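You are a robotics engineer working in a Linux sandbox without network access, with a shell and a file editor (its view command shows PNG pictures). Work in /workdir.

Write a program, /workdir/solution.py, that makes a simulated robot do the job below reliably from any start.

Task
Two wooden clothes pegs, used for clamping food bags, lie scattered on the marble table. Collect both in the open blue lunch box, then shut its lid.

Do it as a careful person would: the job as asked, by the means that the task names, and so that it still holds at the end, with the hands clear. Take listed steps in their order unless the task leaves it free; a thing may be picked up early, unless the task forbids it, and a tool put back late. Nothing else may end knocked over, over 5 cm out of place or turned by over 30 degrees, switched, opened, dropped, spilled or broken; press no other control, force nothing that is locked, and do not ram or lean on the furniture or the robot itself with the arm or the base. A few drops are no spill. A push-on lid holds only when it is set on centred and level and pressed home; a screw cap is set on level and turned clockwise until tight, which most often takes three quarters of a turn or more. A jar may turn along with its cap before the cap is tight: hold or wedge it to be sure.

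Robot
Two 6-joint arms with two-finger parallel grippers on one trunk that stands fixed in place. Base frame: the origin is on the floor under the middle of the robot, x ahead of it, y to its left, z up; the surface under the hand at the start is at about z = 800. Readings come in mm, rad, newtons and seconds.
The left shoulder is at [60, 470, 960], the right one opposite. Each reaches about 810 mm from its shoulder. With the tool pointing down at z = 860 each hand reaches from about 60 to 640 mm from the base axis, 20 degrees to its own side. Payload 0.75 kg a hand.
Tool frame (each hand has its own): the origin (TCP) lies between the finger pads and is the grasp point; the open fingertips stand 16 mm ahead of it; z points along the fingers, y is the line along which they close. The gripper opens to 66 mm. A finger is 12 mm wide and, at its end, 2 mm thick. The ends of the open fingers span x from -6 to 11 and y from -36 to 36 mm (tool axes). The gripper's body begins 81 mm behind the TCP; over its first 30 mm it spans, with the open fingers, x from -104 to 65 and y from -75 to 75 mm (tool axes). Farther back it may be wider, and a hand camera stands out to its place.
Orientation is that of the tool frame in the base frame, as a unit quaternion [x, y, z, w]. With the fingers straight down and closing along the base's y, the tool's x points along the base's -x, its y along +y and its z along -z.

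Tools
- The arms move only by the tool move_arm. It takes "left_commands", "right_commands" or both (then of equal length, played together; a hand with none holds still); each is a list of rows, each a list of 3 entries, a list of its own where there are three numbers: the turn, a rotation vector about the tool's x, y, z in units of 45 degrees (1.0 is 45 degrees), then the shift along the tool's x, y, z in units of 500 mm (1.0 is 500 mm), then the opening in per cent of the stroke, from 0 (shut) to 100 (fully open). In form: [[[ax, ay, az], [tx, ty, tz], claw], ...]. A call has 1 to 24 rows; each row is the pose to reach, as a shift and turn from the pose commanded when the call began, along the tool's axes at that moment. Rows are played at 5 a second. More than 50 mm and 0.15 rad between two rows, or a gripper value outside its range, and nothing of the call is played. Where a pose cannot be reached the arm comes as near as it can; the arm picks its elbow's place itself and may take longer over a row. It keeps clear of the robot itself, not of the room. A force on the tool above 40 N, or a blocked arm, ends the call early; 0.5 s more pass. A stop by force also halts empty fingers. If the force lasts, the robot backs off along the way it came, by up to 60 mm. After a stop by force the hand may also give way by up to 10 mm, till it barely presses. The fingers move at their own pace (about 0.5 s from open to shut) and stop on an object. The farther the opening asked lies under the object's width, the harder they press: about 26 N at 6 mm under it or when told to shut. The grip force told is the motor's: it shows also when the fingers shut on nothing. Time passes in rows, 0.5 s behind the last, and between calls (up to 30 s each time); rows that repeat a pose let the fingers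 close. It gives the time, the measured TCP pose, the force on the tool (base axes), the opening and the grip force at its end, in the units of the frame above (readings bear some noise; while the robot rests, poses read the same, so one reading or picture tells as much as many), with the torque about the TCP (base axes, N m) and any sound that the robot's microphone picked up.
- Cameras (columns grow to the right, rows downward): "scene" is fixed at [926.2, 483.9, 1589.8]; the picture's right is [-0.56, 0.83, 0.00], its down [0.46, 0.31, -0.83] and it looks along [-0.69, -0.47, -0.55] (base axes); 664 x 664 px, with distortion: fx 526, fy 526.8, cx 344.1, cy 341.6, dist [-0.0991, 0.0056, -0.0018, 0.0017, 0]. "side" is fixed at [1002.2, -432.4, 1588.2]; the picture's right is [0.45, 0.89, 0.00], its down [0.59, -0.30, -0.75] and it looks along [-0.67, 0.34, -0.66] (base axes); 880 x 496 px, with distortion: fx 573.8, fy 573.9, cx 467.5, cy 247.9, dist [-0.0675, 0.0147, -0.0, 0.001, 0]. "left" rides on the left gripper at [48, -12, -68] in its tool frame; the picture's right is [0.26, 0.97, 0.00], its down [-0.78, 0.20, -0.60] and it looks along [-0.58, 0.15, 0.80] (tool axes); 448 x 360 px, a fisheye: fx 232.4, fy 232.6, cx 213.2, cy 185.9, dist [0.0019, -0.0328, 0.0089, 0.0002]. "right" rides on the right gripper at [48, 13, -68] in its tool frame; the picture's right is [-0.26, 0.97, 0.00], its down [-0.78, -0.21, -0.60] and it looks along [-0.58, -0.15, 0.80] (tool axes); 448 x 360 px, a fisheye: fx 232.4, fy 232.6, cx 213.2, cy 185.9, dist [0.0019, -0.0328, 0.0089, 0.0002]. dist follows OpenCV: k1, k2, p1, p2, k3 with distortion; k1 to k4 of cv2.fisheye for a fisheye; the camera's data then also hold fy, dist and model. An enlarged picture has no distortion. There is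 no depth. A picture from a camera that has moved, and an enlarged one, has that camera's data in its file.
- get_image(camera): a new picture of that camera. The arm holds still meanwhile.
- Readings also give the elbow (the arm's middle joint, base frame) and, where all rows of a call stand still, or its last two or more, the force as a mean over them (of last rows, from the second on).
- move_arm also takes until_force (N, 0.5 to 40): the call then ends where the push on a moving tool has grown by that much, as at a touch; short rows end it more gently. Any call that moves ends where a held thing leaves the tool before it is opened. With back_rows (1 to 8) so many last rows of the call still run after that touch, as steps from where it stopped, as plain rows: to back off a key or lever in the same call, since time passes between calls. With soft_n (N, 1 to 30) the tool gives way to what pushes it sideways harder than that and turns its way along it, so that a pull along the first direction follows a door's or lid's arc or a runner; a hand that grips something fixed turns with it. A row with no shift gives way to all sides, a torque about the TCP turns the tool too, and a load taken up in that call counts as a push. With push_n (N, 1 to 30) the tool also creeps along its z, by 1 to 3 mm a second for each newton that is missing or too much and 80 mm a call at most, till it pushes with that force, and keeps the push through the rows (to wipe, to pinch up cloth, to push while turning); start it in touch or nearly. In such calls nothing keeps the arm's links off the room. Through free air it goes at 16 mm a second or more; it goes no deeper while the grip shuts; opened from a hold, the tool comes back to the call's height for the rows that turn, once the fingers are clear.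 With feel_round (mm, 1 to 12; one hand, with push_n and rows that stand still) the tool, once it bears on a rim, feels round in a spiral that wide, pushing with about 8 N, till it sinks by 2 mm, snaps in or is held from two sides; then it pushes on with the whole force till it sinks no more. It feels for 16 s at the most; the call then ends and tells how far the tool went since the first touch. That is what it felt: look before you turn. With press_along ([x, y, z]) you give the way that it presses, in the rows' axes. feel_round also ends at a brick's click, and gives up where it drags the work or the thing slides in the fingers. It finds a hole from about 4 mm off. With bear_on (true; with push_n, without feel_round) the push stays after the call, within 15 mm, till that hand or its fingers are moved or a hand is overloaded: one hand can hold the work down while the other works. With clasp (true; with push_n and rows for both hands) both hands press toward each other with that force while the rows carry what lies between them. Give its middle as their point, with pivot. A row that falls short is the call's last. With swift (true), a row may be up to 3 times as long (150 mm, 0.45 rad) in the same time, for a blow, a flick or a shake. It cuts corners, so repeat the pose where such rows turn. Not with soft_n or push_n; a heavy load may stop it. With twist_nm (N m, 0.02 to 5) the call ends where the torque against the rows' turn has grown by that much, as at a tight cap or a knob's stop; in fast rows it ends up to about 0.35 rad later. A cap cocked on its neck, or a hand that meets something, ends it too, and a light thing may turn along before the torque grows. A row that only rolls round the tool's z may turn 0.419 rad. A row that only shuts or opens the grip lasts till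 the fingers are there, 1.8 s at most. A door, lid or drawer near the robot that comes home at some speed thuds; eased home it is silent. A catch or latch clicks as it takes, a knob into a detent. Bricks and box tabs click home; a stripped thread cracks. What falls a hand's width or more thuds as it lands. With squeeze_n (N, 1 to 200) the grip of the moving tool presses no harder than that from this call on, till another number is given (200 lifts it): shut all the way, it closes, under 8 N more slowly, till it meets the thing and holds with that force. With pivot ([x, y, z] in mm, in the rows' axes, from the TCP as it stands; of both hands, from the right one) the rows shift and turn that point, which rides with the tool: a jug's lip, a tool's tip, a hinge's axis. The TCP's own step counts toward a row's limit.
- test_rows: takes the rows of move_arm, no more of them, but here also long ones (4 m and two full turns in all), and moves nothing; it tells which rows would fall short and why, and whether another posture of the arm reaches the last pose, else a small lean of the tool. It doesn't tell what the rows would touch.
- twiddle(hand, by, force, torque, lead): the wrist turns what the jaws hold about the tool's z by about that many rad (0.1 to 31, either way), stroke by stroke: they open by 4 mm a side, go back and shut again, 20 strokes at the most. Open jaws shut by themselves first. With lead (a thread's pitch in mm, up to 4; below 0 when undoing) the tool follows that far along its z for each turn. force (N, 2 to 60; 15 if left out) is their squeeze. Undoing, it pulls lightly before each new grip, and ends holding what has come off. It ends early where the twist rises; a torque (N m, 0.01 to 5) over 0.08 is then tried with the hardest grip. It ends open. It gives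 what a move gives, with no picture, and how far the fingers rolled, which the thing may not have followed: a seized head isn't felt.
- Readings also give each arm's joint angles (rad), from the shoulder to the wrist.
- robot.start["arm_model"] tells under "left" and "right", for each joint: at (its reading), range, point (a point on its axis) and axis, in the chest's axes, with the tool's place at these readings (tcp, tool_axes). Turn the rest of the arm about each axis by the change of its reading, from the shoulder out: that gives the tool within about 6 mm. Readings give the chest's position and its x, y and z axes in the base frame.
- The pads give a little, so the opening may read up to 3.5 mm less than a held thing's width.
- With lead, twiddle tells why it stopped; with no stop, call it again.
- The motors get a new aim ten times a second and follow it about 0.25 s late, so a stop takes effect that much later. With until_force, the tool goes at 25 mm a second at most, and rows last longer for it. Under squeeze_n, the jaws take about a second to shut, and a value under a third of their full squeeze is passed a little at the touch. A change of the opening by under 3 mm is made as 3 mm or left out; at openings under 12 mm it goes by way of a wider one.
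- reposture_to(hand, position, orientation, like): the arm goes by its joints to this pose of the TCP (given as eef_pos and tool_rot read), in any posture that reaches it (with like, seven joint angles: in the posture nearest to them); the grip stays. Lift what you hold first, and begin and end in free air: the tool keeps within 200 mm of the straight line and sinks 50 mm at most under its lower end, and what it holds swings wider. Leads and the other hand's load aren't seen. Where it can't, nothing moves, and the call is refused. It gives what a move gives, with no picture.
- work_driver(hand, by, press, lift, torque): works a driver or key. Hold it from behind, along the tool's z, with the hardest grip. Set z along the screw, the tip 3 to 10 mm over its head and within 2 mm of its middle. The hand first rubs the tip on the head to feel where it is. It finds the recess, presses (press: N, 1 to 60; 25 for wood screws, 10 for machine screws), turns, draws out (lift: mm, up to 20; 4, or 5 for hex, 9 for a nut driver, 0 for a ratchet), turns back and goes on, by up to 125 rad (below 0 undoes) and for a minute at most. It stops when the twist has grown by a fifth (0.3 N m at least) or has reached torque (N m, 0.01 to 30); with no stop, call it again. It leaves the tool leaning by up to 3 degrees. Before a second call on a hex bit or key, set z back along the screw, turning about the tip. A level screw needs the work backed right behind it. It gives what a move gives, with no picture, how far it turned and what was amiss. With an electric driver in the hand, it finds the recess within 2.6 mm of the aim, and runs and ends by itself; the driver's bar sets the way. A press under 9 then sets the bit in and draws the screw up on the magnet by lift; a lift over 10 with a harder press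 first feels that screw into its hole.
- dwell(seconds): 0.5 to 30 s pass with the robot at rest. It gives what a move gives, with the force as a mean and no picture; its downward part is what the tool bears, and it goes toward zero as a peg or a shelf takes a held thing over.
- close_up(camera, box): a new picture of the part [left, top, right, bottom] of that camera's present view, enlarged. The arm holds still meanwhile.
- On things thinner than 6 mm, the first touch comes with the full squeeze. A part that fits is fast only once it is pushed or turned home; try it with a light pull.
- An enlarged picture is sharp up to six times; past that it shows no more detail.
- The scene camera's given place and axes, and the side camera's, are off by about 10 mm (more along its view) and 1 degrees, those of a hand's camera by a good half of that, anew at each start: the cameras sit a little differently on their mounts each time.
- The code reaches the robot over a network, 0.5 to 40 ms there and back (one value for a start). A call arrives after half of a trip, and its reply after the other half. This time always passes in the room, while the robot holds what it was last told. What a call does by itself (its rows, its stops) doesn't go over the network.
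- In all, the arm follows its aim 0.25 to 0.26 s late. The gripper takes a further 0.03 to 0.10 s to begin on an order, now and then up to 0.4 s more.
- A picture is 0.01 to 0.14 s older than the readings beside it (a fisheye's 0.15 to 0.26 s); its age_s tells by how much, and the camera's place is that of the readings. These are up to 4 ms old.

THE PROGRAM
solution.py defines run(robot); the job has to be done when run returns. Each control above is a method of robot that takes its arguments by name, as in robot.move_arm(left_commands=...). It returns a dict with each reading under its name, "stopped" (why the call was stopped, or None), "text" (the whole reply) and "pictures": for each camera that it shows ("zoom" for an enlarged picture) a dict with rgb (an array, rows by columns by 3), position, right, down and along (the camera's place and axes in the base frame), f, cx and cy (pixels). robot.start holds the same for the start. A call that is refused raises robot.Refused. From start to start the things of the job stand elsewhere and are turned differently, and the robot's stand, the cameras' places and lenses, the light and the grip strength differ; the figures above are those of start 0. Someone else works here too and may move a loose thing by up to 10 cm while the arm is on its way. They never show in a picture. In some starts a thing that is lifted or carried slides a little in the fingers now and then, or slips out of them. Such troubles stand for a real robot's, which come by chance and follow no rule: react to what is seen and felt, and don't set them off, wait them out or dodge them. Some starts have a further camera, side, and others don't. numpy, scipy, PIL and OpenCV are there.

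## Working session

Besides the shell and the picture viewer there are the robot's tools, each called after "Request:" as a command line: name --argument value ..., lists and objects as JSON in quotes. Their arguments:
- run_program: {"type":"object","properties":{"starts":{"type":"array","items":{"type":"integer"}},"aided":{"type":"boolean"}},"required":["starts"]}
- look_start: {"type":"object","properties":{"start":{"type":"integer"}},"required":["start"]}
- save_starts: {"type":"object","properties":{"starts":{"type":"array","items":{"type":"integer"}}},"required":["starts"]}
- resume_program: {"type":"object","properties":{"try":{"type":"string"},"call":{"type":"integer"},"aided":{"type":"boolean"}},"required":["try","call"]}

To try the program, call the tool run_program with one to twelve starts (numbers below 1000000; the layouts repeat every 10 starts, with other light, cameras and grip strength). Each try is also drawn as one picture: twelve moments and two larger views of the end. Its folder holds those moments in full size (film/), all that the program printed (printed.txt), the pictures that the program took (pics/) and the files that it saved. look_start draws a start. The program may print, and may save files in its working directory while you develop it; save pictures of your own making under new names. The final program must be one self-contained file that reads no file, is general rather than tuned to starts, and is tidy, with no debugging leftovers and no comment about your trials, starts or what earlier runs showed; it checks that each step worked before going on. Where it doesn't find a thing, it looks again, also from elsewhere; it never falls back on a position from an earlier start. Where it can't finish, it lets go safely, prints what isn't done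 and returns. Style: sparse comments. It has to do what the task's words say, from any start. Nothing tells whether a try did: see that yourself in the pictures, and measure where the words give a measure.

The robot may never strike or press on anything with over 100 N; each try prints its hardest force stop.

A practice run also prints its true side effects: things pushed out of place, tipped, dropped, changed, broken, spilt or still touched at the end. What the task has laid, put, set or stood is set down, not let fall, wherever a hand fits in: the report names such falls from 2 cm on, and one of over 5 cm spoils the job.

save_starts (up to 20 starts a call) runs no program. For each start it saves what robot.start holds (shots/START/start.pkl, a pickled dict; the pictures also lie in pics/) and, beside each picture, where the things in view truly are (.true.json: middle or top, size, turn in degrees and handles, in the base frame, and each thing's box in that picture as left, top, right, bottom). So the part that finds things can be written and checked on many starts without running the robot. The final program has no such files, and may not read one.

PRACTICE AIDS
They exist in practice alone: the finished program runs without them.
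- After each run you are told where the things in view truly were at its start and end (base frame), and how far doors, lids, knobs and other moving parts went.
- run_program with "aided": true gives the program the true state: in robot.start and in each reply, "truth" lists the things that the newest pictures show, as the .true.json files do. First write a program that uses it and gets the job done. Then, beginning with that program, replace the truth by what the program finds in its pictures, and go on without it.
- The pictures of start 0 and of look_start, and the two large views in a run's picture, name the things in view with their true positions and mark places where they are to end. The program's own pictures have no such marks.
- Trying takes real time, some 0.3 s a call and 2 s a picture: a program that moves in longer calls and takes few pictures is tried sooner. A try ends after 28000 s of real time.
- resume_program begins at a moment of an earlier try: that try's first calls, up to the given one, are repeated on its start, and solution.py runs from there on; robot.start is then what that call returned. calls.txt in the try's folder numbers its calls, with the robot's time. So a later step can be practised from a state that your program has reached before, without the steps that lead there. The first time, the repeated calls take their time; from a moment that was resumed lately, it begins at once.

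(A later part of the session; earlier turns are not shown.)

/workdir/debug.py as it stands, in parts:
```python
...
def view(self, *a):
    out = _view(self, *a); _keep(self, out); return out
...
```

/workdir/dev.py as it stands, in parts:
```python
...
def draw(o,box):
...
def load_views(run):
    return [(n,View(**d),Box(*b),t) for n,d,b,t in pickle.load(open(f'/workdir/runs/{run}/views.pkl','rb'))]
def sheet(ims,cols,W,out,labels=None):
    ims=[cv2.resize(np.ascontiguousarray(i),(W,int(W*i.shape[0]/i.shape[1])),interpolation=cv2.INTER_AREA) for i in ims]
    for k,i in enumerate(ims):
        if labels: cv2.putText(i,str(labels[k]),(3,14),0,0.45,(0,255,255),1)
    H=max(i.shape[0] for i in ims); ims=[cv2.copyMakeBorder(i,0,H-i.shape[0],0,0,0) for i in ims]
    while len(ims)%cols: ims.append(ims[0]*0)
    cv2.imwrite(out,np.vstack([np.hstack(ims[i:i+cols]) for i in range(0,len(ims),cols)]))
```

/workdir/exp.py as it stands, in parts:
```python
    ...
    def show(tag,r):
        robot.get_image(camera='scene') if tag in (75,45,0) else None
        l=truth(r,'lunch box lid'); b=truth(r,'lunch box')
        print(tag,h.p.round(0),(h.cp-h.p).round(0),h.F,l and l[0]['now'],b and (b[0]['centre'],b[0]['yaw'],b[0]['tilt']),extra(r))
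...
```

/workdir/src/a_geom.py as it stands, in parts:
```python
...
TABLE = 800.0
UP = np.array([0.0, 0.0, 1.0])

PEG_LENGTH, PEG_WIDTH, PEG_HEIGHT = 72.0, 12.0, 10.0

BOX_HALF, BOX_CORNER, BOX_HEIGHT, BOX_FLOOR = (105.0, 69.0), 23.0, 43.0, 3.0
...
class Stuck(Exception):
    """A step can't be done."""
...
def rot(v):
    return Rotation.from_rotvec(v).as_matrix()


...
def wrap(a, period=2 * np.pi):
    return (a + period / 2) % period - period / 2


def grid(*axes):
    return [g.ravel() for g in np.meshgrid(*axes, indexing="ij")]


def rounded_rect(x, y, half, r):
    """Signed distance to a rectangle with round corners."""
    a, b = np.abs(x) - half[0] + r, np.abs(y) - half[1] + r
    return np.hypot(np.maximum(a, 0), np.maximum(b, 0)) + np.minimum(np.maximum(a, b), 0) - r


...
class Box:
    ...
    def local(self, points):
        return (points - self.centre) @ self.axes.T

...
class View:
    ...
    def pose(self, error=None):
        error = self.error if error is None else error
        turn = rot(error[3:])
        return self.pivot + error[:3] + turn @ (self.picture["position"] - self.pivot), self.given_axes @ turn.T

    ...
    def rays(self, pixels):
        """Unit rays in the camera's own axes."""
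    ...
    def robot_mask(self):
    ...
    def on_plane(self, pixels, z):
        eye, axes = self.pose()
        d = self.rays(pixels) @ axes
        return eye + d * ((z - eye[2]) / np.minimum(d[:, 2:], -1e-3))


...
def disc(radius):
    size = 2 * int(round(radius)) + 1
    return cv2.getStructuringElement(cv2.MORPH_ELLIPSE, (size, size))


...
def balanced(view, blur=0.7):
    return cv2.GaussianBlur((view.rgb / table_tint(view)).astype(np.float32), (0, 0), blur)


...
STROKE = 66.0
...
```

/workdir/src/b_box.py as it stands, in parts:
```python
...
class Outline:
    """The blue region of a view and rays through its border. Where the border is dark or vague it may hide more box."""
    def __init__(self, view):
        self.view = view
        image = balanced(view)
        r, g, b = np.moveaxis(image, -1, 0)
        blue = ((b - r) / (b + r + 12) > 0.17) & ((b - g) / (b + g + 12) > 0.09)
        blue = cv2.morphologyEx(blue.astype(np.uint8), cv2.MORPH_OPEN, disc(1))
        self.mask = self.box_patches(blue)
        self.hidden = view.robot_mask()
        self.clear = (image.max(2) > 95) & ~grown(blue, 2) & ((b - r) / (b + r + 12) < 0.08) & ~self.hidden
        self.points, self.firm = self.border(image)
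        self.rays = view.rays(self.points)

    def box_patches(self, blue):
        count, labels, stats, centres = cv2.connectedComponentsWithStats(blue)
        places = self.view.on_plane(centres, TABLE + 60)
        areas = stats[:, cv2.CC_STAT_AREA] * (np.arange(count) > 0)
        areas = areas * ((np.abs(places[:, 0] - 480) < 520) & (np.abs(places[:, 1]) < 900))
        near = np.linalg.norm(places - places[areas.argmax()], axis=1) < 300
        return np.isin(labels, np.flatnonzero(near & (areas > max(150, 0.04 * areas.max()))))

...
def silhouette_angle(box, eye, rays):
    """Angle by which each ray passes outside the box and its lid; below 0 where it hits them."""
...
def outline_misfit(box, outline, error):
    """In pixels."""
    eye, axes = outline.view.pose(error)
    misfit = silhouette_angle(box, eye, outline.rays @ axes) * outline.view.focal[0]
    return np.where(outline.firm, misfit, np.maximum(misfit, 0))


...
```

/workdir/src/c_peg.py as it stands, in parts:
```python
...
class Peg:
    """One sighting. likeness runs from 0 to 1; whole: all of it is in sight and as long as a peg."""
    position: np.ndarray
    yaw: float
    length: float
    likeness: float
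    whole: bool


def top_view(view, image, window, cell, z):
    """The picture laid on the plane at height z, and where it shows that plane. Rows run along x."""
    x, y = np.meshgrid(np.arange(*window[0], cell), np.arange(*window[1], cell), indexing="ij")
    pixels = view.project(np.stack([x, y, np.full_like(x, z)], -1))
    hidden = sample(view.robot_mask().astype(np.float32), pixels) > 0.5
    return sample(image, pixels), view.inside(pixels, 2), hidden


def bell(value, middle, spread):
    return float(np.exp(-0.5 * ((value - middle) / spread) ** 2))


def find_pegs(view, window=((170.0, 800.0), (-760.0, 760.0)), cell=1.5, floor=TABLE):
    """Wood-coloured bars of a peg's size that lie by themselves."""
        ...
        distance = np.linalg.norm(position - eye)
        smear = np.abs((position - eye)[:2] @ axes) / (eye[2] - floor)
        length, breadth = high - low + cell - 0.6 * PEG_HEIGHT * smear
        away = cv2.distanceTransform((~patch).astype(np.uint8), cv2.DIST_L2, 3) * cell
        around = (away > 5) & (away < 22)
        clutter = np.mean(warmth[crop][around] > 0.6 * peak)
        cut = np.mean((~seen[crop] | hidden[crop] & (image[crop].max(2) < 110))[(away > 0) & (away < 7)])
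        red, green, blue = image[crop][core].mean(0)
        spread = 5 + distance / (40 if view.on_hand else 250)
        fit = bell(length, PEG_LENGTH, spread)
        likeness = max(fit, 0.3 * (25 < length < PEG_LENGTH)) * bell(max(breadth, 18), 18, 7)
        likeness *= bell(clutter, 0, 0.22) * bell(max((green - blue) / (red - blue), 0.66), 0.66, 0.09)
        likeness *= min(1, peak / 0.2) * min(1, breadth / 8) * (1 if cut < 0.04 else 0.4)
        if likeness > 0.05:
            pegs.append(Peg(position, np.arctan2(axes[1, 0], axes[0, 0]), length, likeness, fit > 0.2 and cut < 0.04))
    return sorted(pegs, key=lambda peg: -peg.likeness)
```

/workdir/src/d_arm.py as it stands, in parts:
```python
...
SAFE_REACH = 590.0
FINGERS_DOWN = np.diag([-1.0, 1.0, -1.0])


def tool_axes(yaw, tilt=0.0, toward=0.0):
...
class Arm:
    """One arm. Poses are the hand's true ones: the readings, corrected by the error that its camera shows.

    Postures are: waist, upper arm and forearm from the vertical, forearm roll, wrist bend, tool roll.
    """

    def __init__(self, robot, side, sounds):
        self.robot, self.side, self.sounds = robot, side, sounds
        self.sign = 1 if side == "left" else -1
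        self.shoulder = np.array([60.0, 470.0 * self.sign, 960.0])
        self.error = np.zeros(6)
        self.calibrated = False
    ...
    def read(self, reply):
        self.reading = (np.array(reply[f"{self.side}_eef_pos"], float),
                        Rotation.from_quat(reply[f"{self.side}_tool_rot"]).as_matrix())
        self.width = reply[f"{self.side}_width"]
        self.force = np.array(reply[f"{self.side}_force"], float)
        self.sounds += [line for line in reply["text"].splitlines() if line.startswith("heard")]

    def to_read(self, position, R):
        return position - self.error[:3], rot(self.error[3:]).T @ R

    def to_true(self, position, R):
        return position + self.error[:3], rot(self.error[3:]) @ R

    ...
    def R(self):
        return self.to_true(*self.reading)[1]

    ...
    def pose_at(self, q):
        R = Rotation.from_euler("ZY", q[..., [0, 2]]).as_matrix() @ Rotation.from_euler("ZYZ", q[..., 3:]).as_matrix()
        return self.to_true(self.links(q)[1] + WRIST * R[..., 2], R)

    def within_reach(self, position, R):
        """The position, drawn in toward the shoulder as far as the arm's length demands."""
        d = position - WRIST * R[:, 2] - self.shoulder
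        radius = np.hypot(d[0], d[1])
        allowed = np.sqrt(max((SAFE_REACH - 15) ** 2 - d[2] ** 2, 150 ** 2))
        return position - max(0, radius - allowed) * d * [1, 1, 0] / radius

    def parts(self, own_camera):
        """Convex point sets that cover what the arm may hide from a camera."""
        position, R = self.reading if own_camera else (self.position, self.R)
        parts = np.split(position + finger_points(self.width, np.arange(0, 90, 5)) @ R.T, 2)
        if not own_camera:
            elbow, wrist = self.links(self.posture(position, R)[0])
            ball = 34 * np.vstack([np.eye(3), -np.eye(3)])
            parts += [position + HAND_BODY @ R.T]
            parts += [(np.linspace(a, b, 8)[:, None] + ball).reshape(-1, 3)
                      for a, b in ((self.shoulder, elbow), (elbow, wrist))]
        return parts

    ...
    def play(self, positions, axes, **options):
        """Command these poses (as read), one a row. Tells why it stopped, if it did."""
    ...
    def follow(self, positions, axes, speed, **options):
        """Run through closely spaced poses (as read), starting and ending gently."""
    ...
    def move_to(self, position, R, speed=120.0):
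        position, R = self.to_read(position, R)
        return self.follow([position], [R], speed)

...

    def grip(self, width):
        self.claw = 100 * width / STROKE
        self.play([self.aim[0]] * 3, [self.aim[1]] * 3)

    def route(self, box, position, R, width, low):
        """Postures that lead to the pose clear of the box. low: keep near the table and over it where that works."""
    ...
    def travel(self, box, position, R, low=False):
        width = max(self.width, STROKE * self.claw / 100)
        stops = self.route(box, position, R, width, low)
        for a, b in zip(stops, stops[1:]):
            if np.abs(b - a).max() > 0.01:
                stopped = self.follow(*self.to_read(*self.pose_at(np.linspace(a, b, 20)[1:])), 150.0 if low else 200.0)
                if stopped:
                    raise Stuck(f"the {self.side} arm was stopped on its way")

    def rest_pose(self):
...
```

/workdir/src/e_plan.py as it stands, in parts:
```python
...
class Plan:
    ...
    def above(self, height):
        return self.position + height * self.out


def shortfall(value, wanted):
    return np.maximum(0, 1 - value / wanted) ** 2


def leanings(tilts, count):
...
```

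View /workdir/v/a.png

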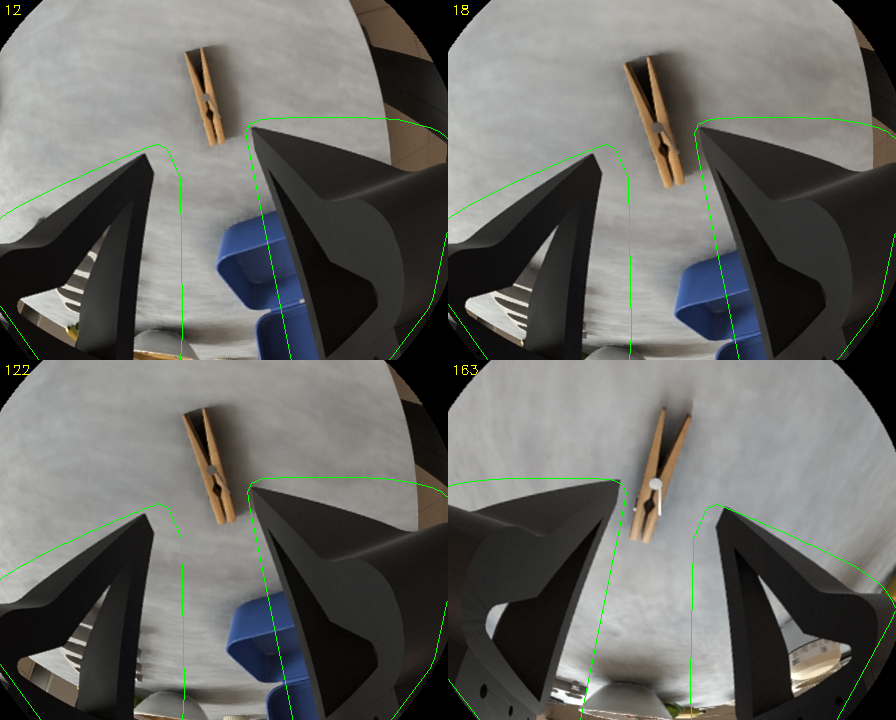

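```bash
cd /workdir && cat > show.sh <<'EOF'
#!/bin/bash
# show.sh run from to
awk -F'[][|]' -v a=${2:-0} -v b=${3:-9999} '$2>=a && $2<=b' /workdir/runs/$1/log.txt | sed "s/{[^}]*}//; s/locate_box ->/B/; s/, /,/g; s/'//g; s/stopped in row/row/" | cut -c1-190
EOF
chmod +x show.sh; ./show.sh 009_start10 66 95; echo; ./show.sh 009_start15 60 80; echo; ./show.sh 009_start18 63 90; echo; ./show.sh 009_start19 62 100
```

```text
[66|74]    reply [row 10 (right hand): touch]
[66|74] touch_down -> ([2,-2,-5],read,-1,F,[-2,1,0])
[68|77] pick -> ((right,11.1,[22,0,18],[458,-514,886]),[[354.0,-309.0,809.0],[442.0,-506.0,879.0]])
[70|82] travel -> (right,[318,-272,916],off,[4,-2,-5],[-2,1,-1])
[74|83] B [347,-288,155,105] q0.92  true[334,-299,158] 105.0 right[0,-6,-9][0.1,0.8,0.5]
[75|86] travel -> (right,[325,-261,915],off,[0,-4,-1],[-1,0,0])
[79|86] B [347,-285,156,106] q0.89  true[334,-299,158] 105.0 right[-8,-25,-7][-4.4,2.9,0.1]
[79|86] set_down (right [325,-261,835] c3.2 tilt8 roll8,[29,-14,35],24)
[84|93]    reply [row 5 (right hand): touch]
[85|95]    reply [row 4 (right hand): touch]
[85|95] touch_down -> ([2,1,16],read,22,F,[2,1,-3])
[87|98] set_down -> (True,[([355.0,-307.0,809.0],0),([325.0,-262.0,810.0],90)])
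[88|100] travel -> (right,[313,-316,1108],off,[2,3,-7],[-1,1,0])
[92|100] B [339,-301,156,107] q0.96  true[335,-297,157] 105.0 right[0,-10,-3][5.9,-1.2,0.7]
[92|100] count_in_box -> [([22,-28,8],-331),([-29,2,8],-1)]
[94|106] travel -> (right,[256,-509,1001],off,[1,0,1],[1,1,0])

[62|75] B [428,162,94,104] q0.95  true[434,150,93] 105.0 left[-15,9,4][-3.8,1.1,2.6]
[62|75] sight -> [449,-31] 172 L72 k1.00 err[-11,8,0] -0
[66|80] sight -> [446,-29] 171 L71 k1.00 err[-14,10,0] -1
[68|82]    reply [row 6 (left hand): touch]
[68|82] touch_down -> ([-1,6,4],read,0,F,[5,-5,-3])
[71|87] pick -> (None,[[438.0,125.0,809.0],[463.0,-38.0,805.0]])
[73|87] B [428,162,94,104] q0.97  true[434,150,93] 105.0
[73|87] find_peg -> [460,-27] 175 L70 k0.97 err[-3,11,0] -0
[73|87] choose_grasp -> left [458,-23,821] c11.1 tilt22 roll14
[74|89] travel -> (left,[435,0,901],off,[0,2,-6],[1,1,0])
[79|91] B [429,162,94,104] q0.92  true[434,150,93] 105.0 left[-21,11,-1][-5.1,3.2,3.5]
[79|91] sight -> [440,-27] 175 L68 k0.91 err[-23,11,0] -0

[63|76]    reply [row 4 (left hand): touch]
[63|76] touch_down -> ([1,-2,8],read,-1,F,[0,0,1])
[65|79] pick -> ((left,11.2,[0,0,12],[418,306,884]),[[426.0,295.0,864.0],[392.0,16.0,809.0]])
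[69|91] travel -> (left,[422,23,901],off,[3,0,5],[0,-1,0])
[73|92] B [415,29,40,105] q0.95  true[421,19,39] 105.0 left[-9,15,5][0.5,2.4,1.1]
[73|92] set_down (left [428,13,821] c6.6 tilt8 roll8,[0,-20,21],13)
[79|99]    reply [row 4 (left hand): touch]
[80|100]    reply [row 3 (left hand): touch]
[80|100] touch_down -> ([-2,5,15],read,10,F,[3,-4,1])
[82|103] set_down -> (True,[([435.0,5.0,809.0],0),([392.0,16.0,809.0],0)])
[84|108] travel -> (left,[358,113,1096],off,[2,-2,-10],[1,1,-1])
[88|109] B [415,29,40,105] q0.95  true[421,19,39] 105.0 left[-8,14,8][-0.2,2.4,1.0]
[88|109] count_in_box -> [([4,-20,8],-188),([-27,16,8],-180)]
[90|113] travel -> (left,[283,191,1015],off,[1,1,0],[1,1,0])

[65|72] B [460,-7,272,106] q0.99  true[465,-11,-88] 105.0 left[-3,3,13][-1.4,-1.0,-0.6]
[65|72] sight -> [378,160] 97 L74 k0.97 err[-2,7,0] 0
[69|76] sight -> None
[70|77] pick -> (None,[[380.0,153.0,805.0],[477.0,-31.0,809.0]])
[72|77] B [460,-7,272,106] q0.98  true[465,-11,-88] 105.0
[73|81] travel -> (left,[299,544,1110],off,[4,1,-8],[-2,1,-1])
[74|84] travel -> (right,[352,-172,1028],off,[-2,-3,7],[0,0,0])
[78|85] B [460,-7,272,106] q0.99  true[465,-11,-88] 105.0 right[4,-11,-2][-2.7,2.6,1.4]
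[78|85] find_peg -> [380,159] 97 L73 k1.00 err[0,6,0] 0
[78|85] choose_grasp -> left [380,157,817] c5.7 tiltnan roll0
[79|89] travel -> (right,[299,-544,1110],off,[-1,-2,2],[1,0,0])
[80|93] travel -> (left,[380,157,897],off,[-3,2,-1],[-1,1,1])
[85|95] B [460,-7,272,106] q0.99  true[465,-11,-88] 105.0 left[-3,2,13][-1.3,-1.1,-0.7]
[85|95] sight -> [379,159] 97 L75 k0.96 err[-1,6,0] -0
[89|99] sight -> None
[90|100] pick -> (None,[[380.0,153.0,805.0],[477.0,-31.0,809.0]])
[92|100] B [460,-7,272,106] q0.99  true[465,-11,-88] 105.0
[93|105] travel -> (left,[299,544,1110],off,[6,3,-8],[-2,1,-1])
[94|108] travel -> (right,[352,-172,1028],off,[-3,-4,10],[0,0,0])
[98|108] B [460,-7,272,106] q0.99  true[465,-11,-88] 105.0 right[4,-10,-2][-2.8,2.4,1.4]
[98|108] find_peg -> [380,158] 97 L73 k0.99 err[0,5,0] 0
[98|108] choose_grasp -> left [380,156,817] c5.7 tilt0 roll0
[99|112] travel -> (right,[299,-544,1110],off,[1,-2,3],[1,0,0])
[100|116] travel -> (left,[380,156,897],off,[-2,2,1],[0,1,1])
```

```bash
cd /workdir && export OMP_NUM_THREADS=1 OPENBLAS_NUM_THREADS=1; ./show.sh 009_start10 0 60 | grep " B "; python - <<'EOF'
from dev import *
ims=[];lab=[]
for n,v,b,t in load_views('009_start10'):
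    if n in(72,73,74,77,78,79):
        bb=[x[2] for x in load_views('009_start10') if x[0]>n+2][0]
        ims.append(draw(Outline(v),bb)); lab.append(n)
sheet(ims,3,420,'v/a.png',lab)
EOF
```

```text
[0|0] B [337,-303,157,104] q0.98  true[334,-299,158] 105.0 right[2,5,-3][2.6,-1.3,-0.1] left[0,0,0][0.0,0.0,0.0]
[6|9] B [340,-298,157,105] q0.98  true[334,-299,158] 105.0 right[4,8,-4][3.4,-0.7,0.0]
[8|9] B [340,-298,157,104] q0.98  true[334,-299,158] 105.0
[14|17] B [340,-297,157,105] q0.98  true[334,-299,158] 105.0 right[4,8,-4][3.4,-0.7,0.0]
[21|22] B [340,-298,157,105] q0.98  true[334,-299,158] 105.0
[27|26] B [340,-299,157,105] q0.98  true[334,-299,158] 105.0 right[4,8,-4][3.4,-0.7,0.0]
[40|44] B [341,-296,158,105] q0.97  true[334,-299,158] 105.0 right[3,5,-4][2.4,-0.2,0.3]
[51|58] B [340,-299,157,105] q0.97  true[334,-299,158] 105.0 right[4,7,-5][3.5,-0.6,0.1]
[53|58] B [340,-298,157,104] q0.97  true[334,-299,158] 105.0
[60|66] B [341,-298,157,104] q0.96  true[334,-299,158] 105.0 right[4,7,-5][3.5,-0.6,0.1]
```

View /workdir/v/a.png

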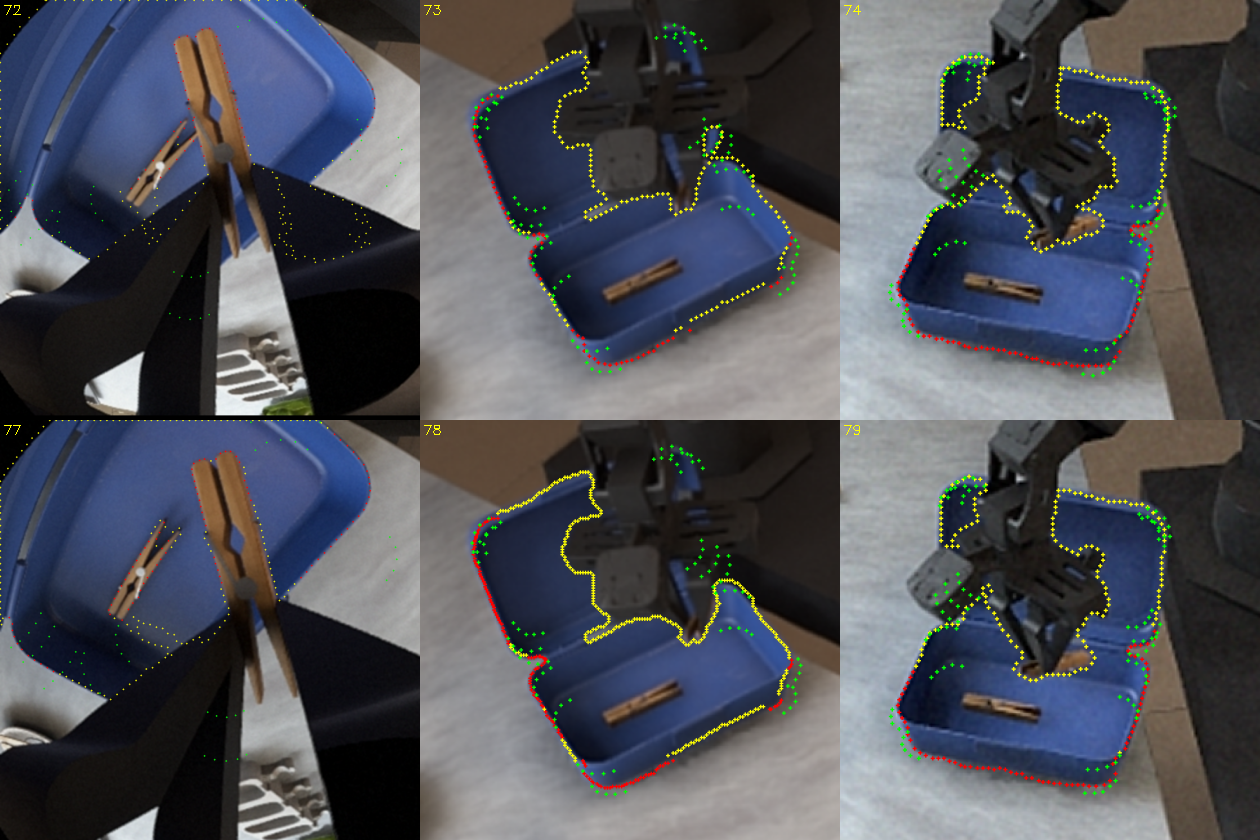

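```bash
cd /workdir && python - <<'EOF'
def sub(p,*pairs):
    s=open(p).read()
    for a,b in zip(pairs[::2],pairs[1::2]):
        assert s.count(a)==1,(p,a,s.count(a))
        s=s.replace(a,b)
    open(p,'w').write(s)
open('edit.py','w').write('''def sub(p,*pairs):
    s=open(p).read()
    for a,b in zip(pairs[::2],pairs[1::2]):
        assert s.count(a)==1,(p,a,s.count(a))
        s=s.replace(a,b)
    open(p,'w').write(s)
''')
sub('src/b_box.py',
'''        blue = ((b - r) / (b + r + 12) > 0.17) & ((b - g) / (b + g + 12) > 0.09)
        blue = cv2.morphologyEx(blue.astype(np.uint8), cv2.MORPH_OPEN, disc(1))
        self.mask = self.box_patches(blue)
        self.hidden = view.robot_mask()
''','''        self.hidden = view.robot_mask()
        blue = ((b - r) / (b + r + 12) > 0.17) & ((b - g) / (b + g + 12) > 0.09) & ~(self.hidden & (b < 65))
        blue = cv2.morphologyEx(blue.astype(np.uint8), cv2.MORPH_OPEN, disc(1))
        self.mask = self.box_patches(blue)
''',
'''    """In pixels."""
    eye, axes = outline.view.pose(error)
    misfit = silhouette_angle(box, eye, outline.rays @ axes) * outline.view.focal[0]
''','''    """In units of what picture and model are good for."""
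    eye, axes = outline.view.pose(error)
    grain = np.hypot(0.8 / outline.view.focal[0], 1.2 / outline.distance)
    misfit = silhouette_angle(box, eye, outline.rays @ axes) / grain
''',
'''        self.rays = view.rays(self.points)
''','''        self.rays = view.rays(self.points)
        on_box = view.on_plane(np.argwhere(self.mask)[::50, ::-1], TABLE + BOX_HEIGHT)
        self.distance = np.median(np.linalg.norm(on_box - view.pose()[0], axis=1)) if len(on_box) else np.inf
''')
sub('src/c_peg.py',
'''        spread = 5 + distance / (40 if view.on_hand else 250)
        fit = bell(length, PEG_LENGTH, spread)
''','''        fit = bell(length, PEG_LENGTH, 9 + distance / 70 if view.on_hand else 10)
        whole = fit > 0.2 and (cut < 0.04 or length > PEG_LENGTH - 5)
''',
'''(1 if cut < 0.04 else 0.4)''','''(1 if cut < 0.04 else 0.7 if whole else 0.4)''',
'''likeness, fit > 0.2 and cut < 0.04))''','''likeness, whole))''',
'''    whole: bool

''','''    whole: bool

    def matches(self, other, reach):
        return np.linalg.norm(self.position - other.position) < reach and abs(wrap(self.yaw - other.yaw, np.pi)) < 0.2

''')
sub('src/d_arm.py',
'''        return position - self.error[:3], rot(self.error[3:]).T @ R''','''        return position - self.error[:3] * LEVEL, rot(self.error[3:]).T @ R''',
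'''        return position + self.error[:3], rot(self.error[3:]) @ R''','''        return position + self.error[:3] * LEVEL, rot(self.error[3:]) @ R''',
'''    """One arm. Poses are the hand's true ones: the readings, corrected by the error that its camera shows.

''','''    """One arm. Poses are the readings, corrected by the error that its camera shows (all but the height).

''',
'''        if not own_camera:
''','''        if self.held is not None:
            ends = self.held.mean(0) + 1.5 * (self.held[[0, -1]] - self.held.mean(0))
            parts.append(position + (ends[:, None] + 16 * CUBE).reshape(-1, 3) @ R.T)
        if not own_camera:
''',
'''            ball = 34 * np.vstack([np.eye(3), -np.eye(3)])
''','',
'''[:, None] + ball).reshape''','''[:, None] + 24 * CUBE).reshape''',
'''FINGERS_DOWN = np.diag([-1.0, 1.0, -1.0])
''','''FINGERS_DOWN = np.diag([-1.0, 1.0, -1.0])
CUBE = np.stack(grid([-1, 1], [-1, 1], [-1, 1]), 1)
''',
'''    def grip(self, width):
        self.claw = 100 * width / STROKE
        self.play([self.aim[0]] * 3, [self.aim[1]] * 3)
''','''    def grip(self, width, sink=0.0):
        """sink: how far the aim is lowered meanwhile, which keeps slanting fingers on the table."""
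        if abs(100 * width / STROKE - self.claw) > 1:
            self.claw = 100 * width / STROKE
            self.play([self.aim[0] - sink * UP] * 5, [self.aim[1]] * 5)
''',
'''        width = max(self.width, STROKE * self.claw / 100)
        stops = self.route(box, position, R, width, low)
        for a, b in zip(stops, stops[1:]):
            if np.abs(b - a).max() > 0.01:
                stopped = self.follow(*self.to_read(*self.pose_at(np.linspace(a, b, 20)[1:])), 150.0 if low else 200.0)
                if stopped:
                    raise Stuck(f"the {self.side} arm was stopped on its way")
''','''        for speed in (150.0 if low else 200.0, 80.0, 50.0):
            stops = self.route(box, position, R, self.width, low)
            legs = [np.linspace(a, b, 20)[1:] for a, b in zip(stops, stops[1:]) if np.abs(b - a).max() > 0.01]
            if not any(self.follow(*self.to_read(*self.pose_at(leg)), speed) for leg in legs):
                return
            self.move_to(self.within_reach(self.position + 50 * UP, self.R), self.R, 60.0)
        raise Stuck(f"the {self.side} arm was stopped on its way")
''')
sub('src/a_geom.py','''UP = np.array([0.0, 0.0, 1.0])
''','''UP = np.array([0.0, 0.0, 1.0])
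LEVEL = np.array([1.0, 1.0, 0.0])
''')
sub('src/e_plan.py','''        return self.position + height * self.out
''','''        return self.position + height * self.out

    def following(self, before, now):
        """The same grasp for a peg that is seen to lie a little differently."""
        turn = rot(UP * wrap(now.yaw - before.yaw, np.pi))
        return replace(self, position=now.position + turn @ (self.position - before.position), R=turn @ self.R)
''')
EOF
sed -i 's/ \* \[1, 1, 0\]/ * LEVEL/g' src/*.py
export OMP_NUM_THREADS=1 OPENBLAS_NUM_THREADS=1; cat > t_inbox.py <<'EOF'
from dev import *
ims=[]
for r in sorted(glob.glob('runs/00[89]*')):
    run=r.split('/')[1]; VV=load_views(run)
    try: marks=[int(l[1:].split('|')[0]) for l in open(r+'/log.txt') if 'count_in_box' in l]
    except: continue
    for m in marks:
        out=[]
        for n,v,_,t in VV:
            if m-3<n<=m:
                b=[x[2] for x in VV if x[0]>m][0]; x,y,_=b.centre; w=((x-130,x+130),(y-130,y+130))
                im,seen,hid=top_view(v,balanced(v,0.5),w,1.0,810)
                X,Y=np.meshgrid(np.arange(*w[0]),np.arange(*w[1]),indexing='ij'); q=b.local(np.stack([X,Y,X*0+810],-1)); ins=rounded_rect(q[...,0],q[...,1],(99,62),20)<0
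                rr,g,bb=np.moveaxis(im,-1,0); warm=((rr-bb)/(rr+bb+25)>0.05)&ins
                out.append(f"{v.camera[:2]} {warm.sum()} {[(round(p.likeness,2),int(p.length)) for p in find_pegs(v,w,1.0,803) if rounded_rect(*b.local(p.position)[:2],BOX_HALF,23)<0]}")
                if v.on_hand: ims.append(np.clip(im[...,::-1],0,255).astype(np.uint8))
        print(run,m,' | '.join(out))
sheet(ims,6,200,'v/a.png')
EOF
python t_inbox.py
```

```text
009_start10 51 ri 864 [(0.64, 58)] | sc 1215 [(0.85, 66)] | si 1195 [(0.86, 66)]
009_start10 92 ri 1772 [(1.0, 72), (0.69, 59)] | sc 2208 [(0.86, 66), (0.57, 61)] | si 2233 [(0.89, 67), (0.56, 61)]
009_start11 142 ri 1010 [(0.85, 63)] | sc 984 [(0.6, 61)] | si 996 [(0.47, 59)]
009_start11 185 le 2059 [(0.93, 66), (0.84, 63)] | sc 2549 [(0.96, 69), (0.47, 60)] | si 2259 [(0.68, 63), (0.51, 60)]
009_start12 43 ri 1020 [(0.89, 65)] | sc 0 [] | si 839 [(np.float64(0.3), 46)]
009_start12 85 le 2274 [(0.93, 67), (0.88, 65)] | sc 0 [] | si 839 [(np.float64(0.3), 44)]
009_start13 40 le 829 [(0.55, 56)] | sc 1031 [(0.89, 67)] | si 710 [(np.float64(0.3), 51)]
009_start13 85 ri 2249 [] | sc 2366 [] | si 2050 [(0.91, 67), (np.float64(0.3), 52)]
009_start14 52 ri 1074 [(0.78, 61)] | sc 964 [(0.74, 64)] | si 0 []
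009_start14 87 le 1822 [(0.84, 63), (0.66, 59)] | sc 1911 [(0.79, 65), (0.68, 63)] | si 0 []
009_start15 53 le 1130 [(0.97, 68)] | sc 1346 [(0.96, 68)] | si 1104 [(0.85, 66)]
009_start15 104 le 2053 [(0.96, 68), (0.82, 63)] | sc 2624 [(0.93, 69), (0.81, 65)] | si 1968 [(0.85, 66), (0.58, 61)]
009_start17 61 le 911 [(0.58, 56)] | sc 1216 [(0.96, 69)] | si 1230 [(0.85, 66)]
009_start17 97 ri 2151 [(0.94, 66), (0.91, 65)] | sc 2491 [(0.97, 69), (0.95, 69)] | si 2547 [(0.93, 68), (0.85, 66)]
009_start18 46 ri 1049 [(0.78, 62)] | sc 1217 [(0.9, 67)] | si 960 [(0.43, 59)]
009_start18 88 le 2191 [(0.97, 68), (0.89, 65)] | sc 2353 [(0.9, 67), (0.85, 66)] | si 1882 [(0.45, 59), (np.float64(0.3), 55)]
009_start19 51 ri 1089 [(0.85, 64)] | sc 0 [] | si 931 [(0.45, 59)]
009_start19 131 le 2227 [(0.9, 65), (0.76, 61)] | sc 101 [] | si 2243 [(0.92, 67), (0.54, 60)]
```

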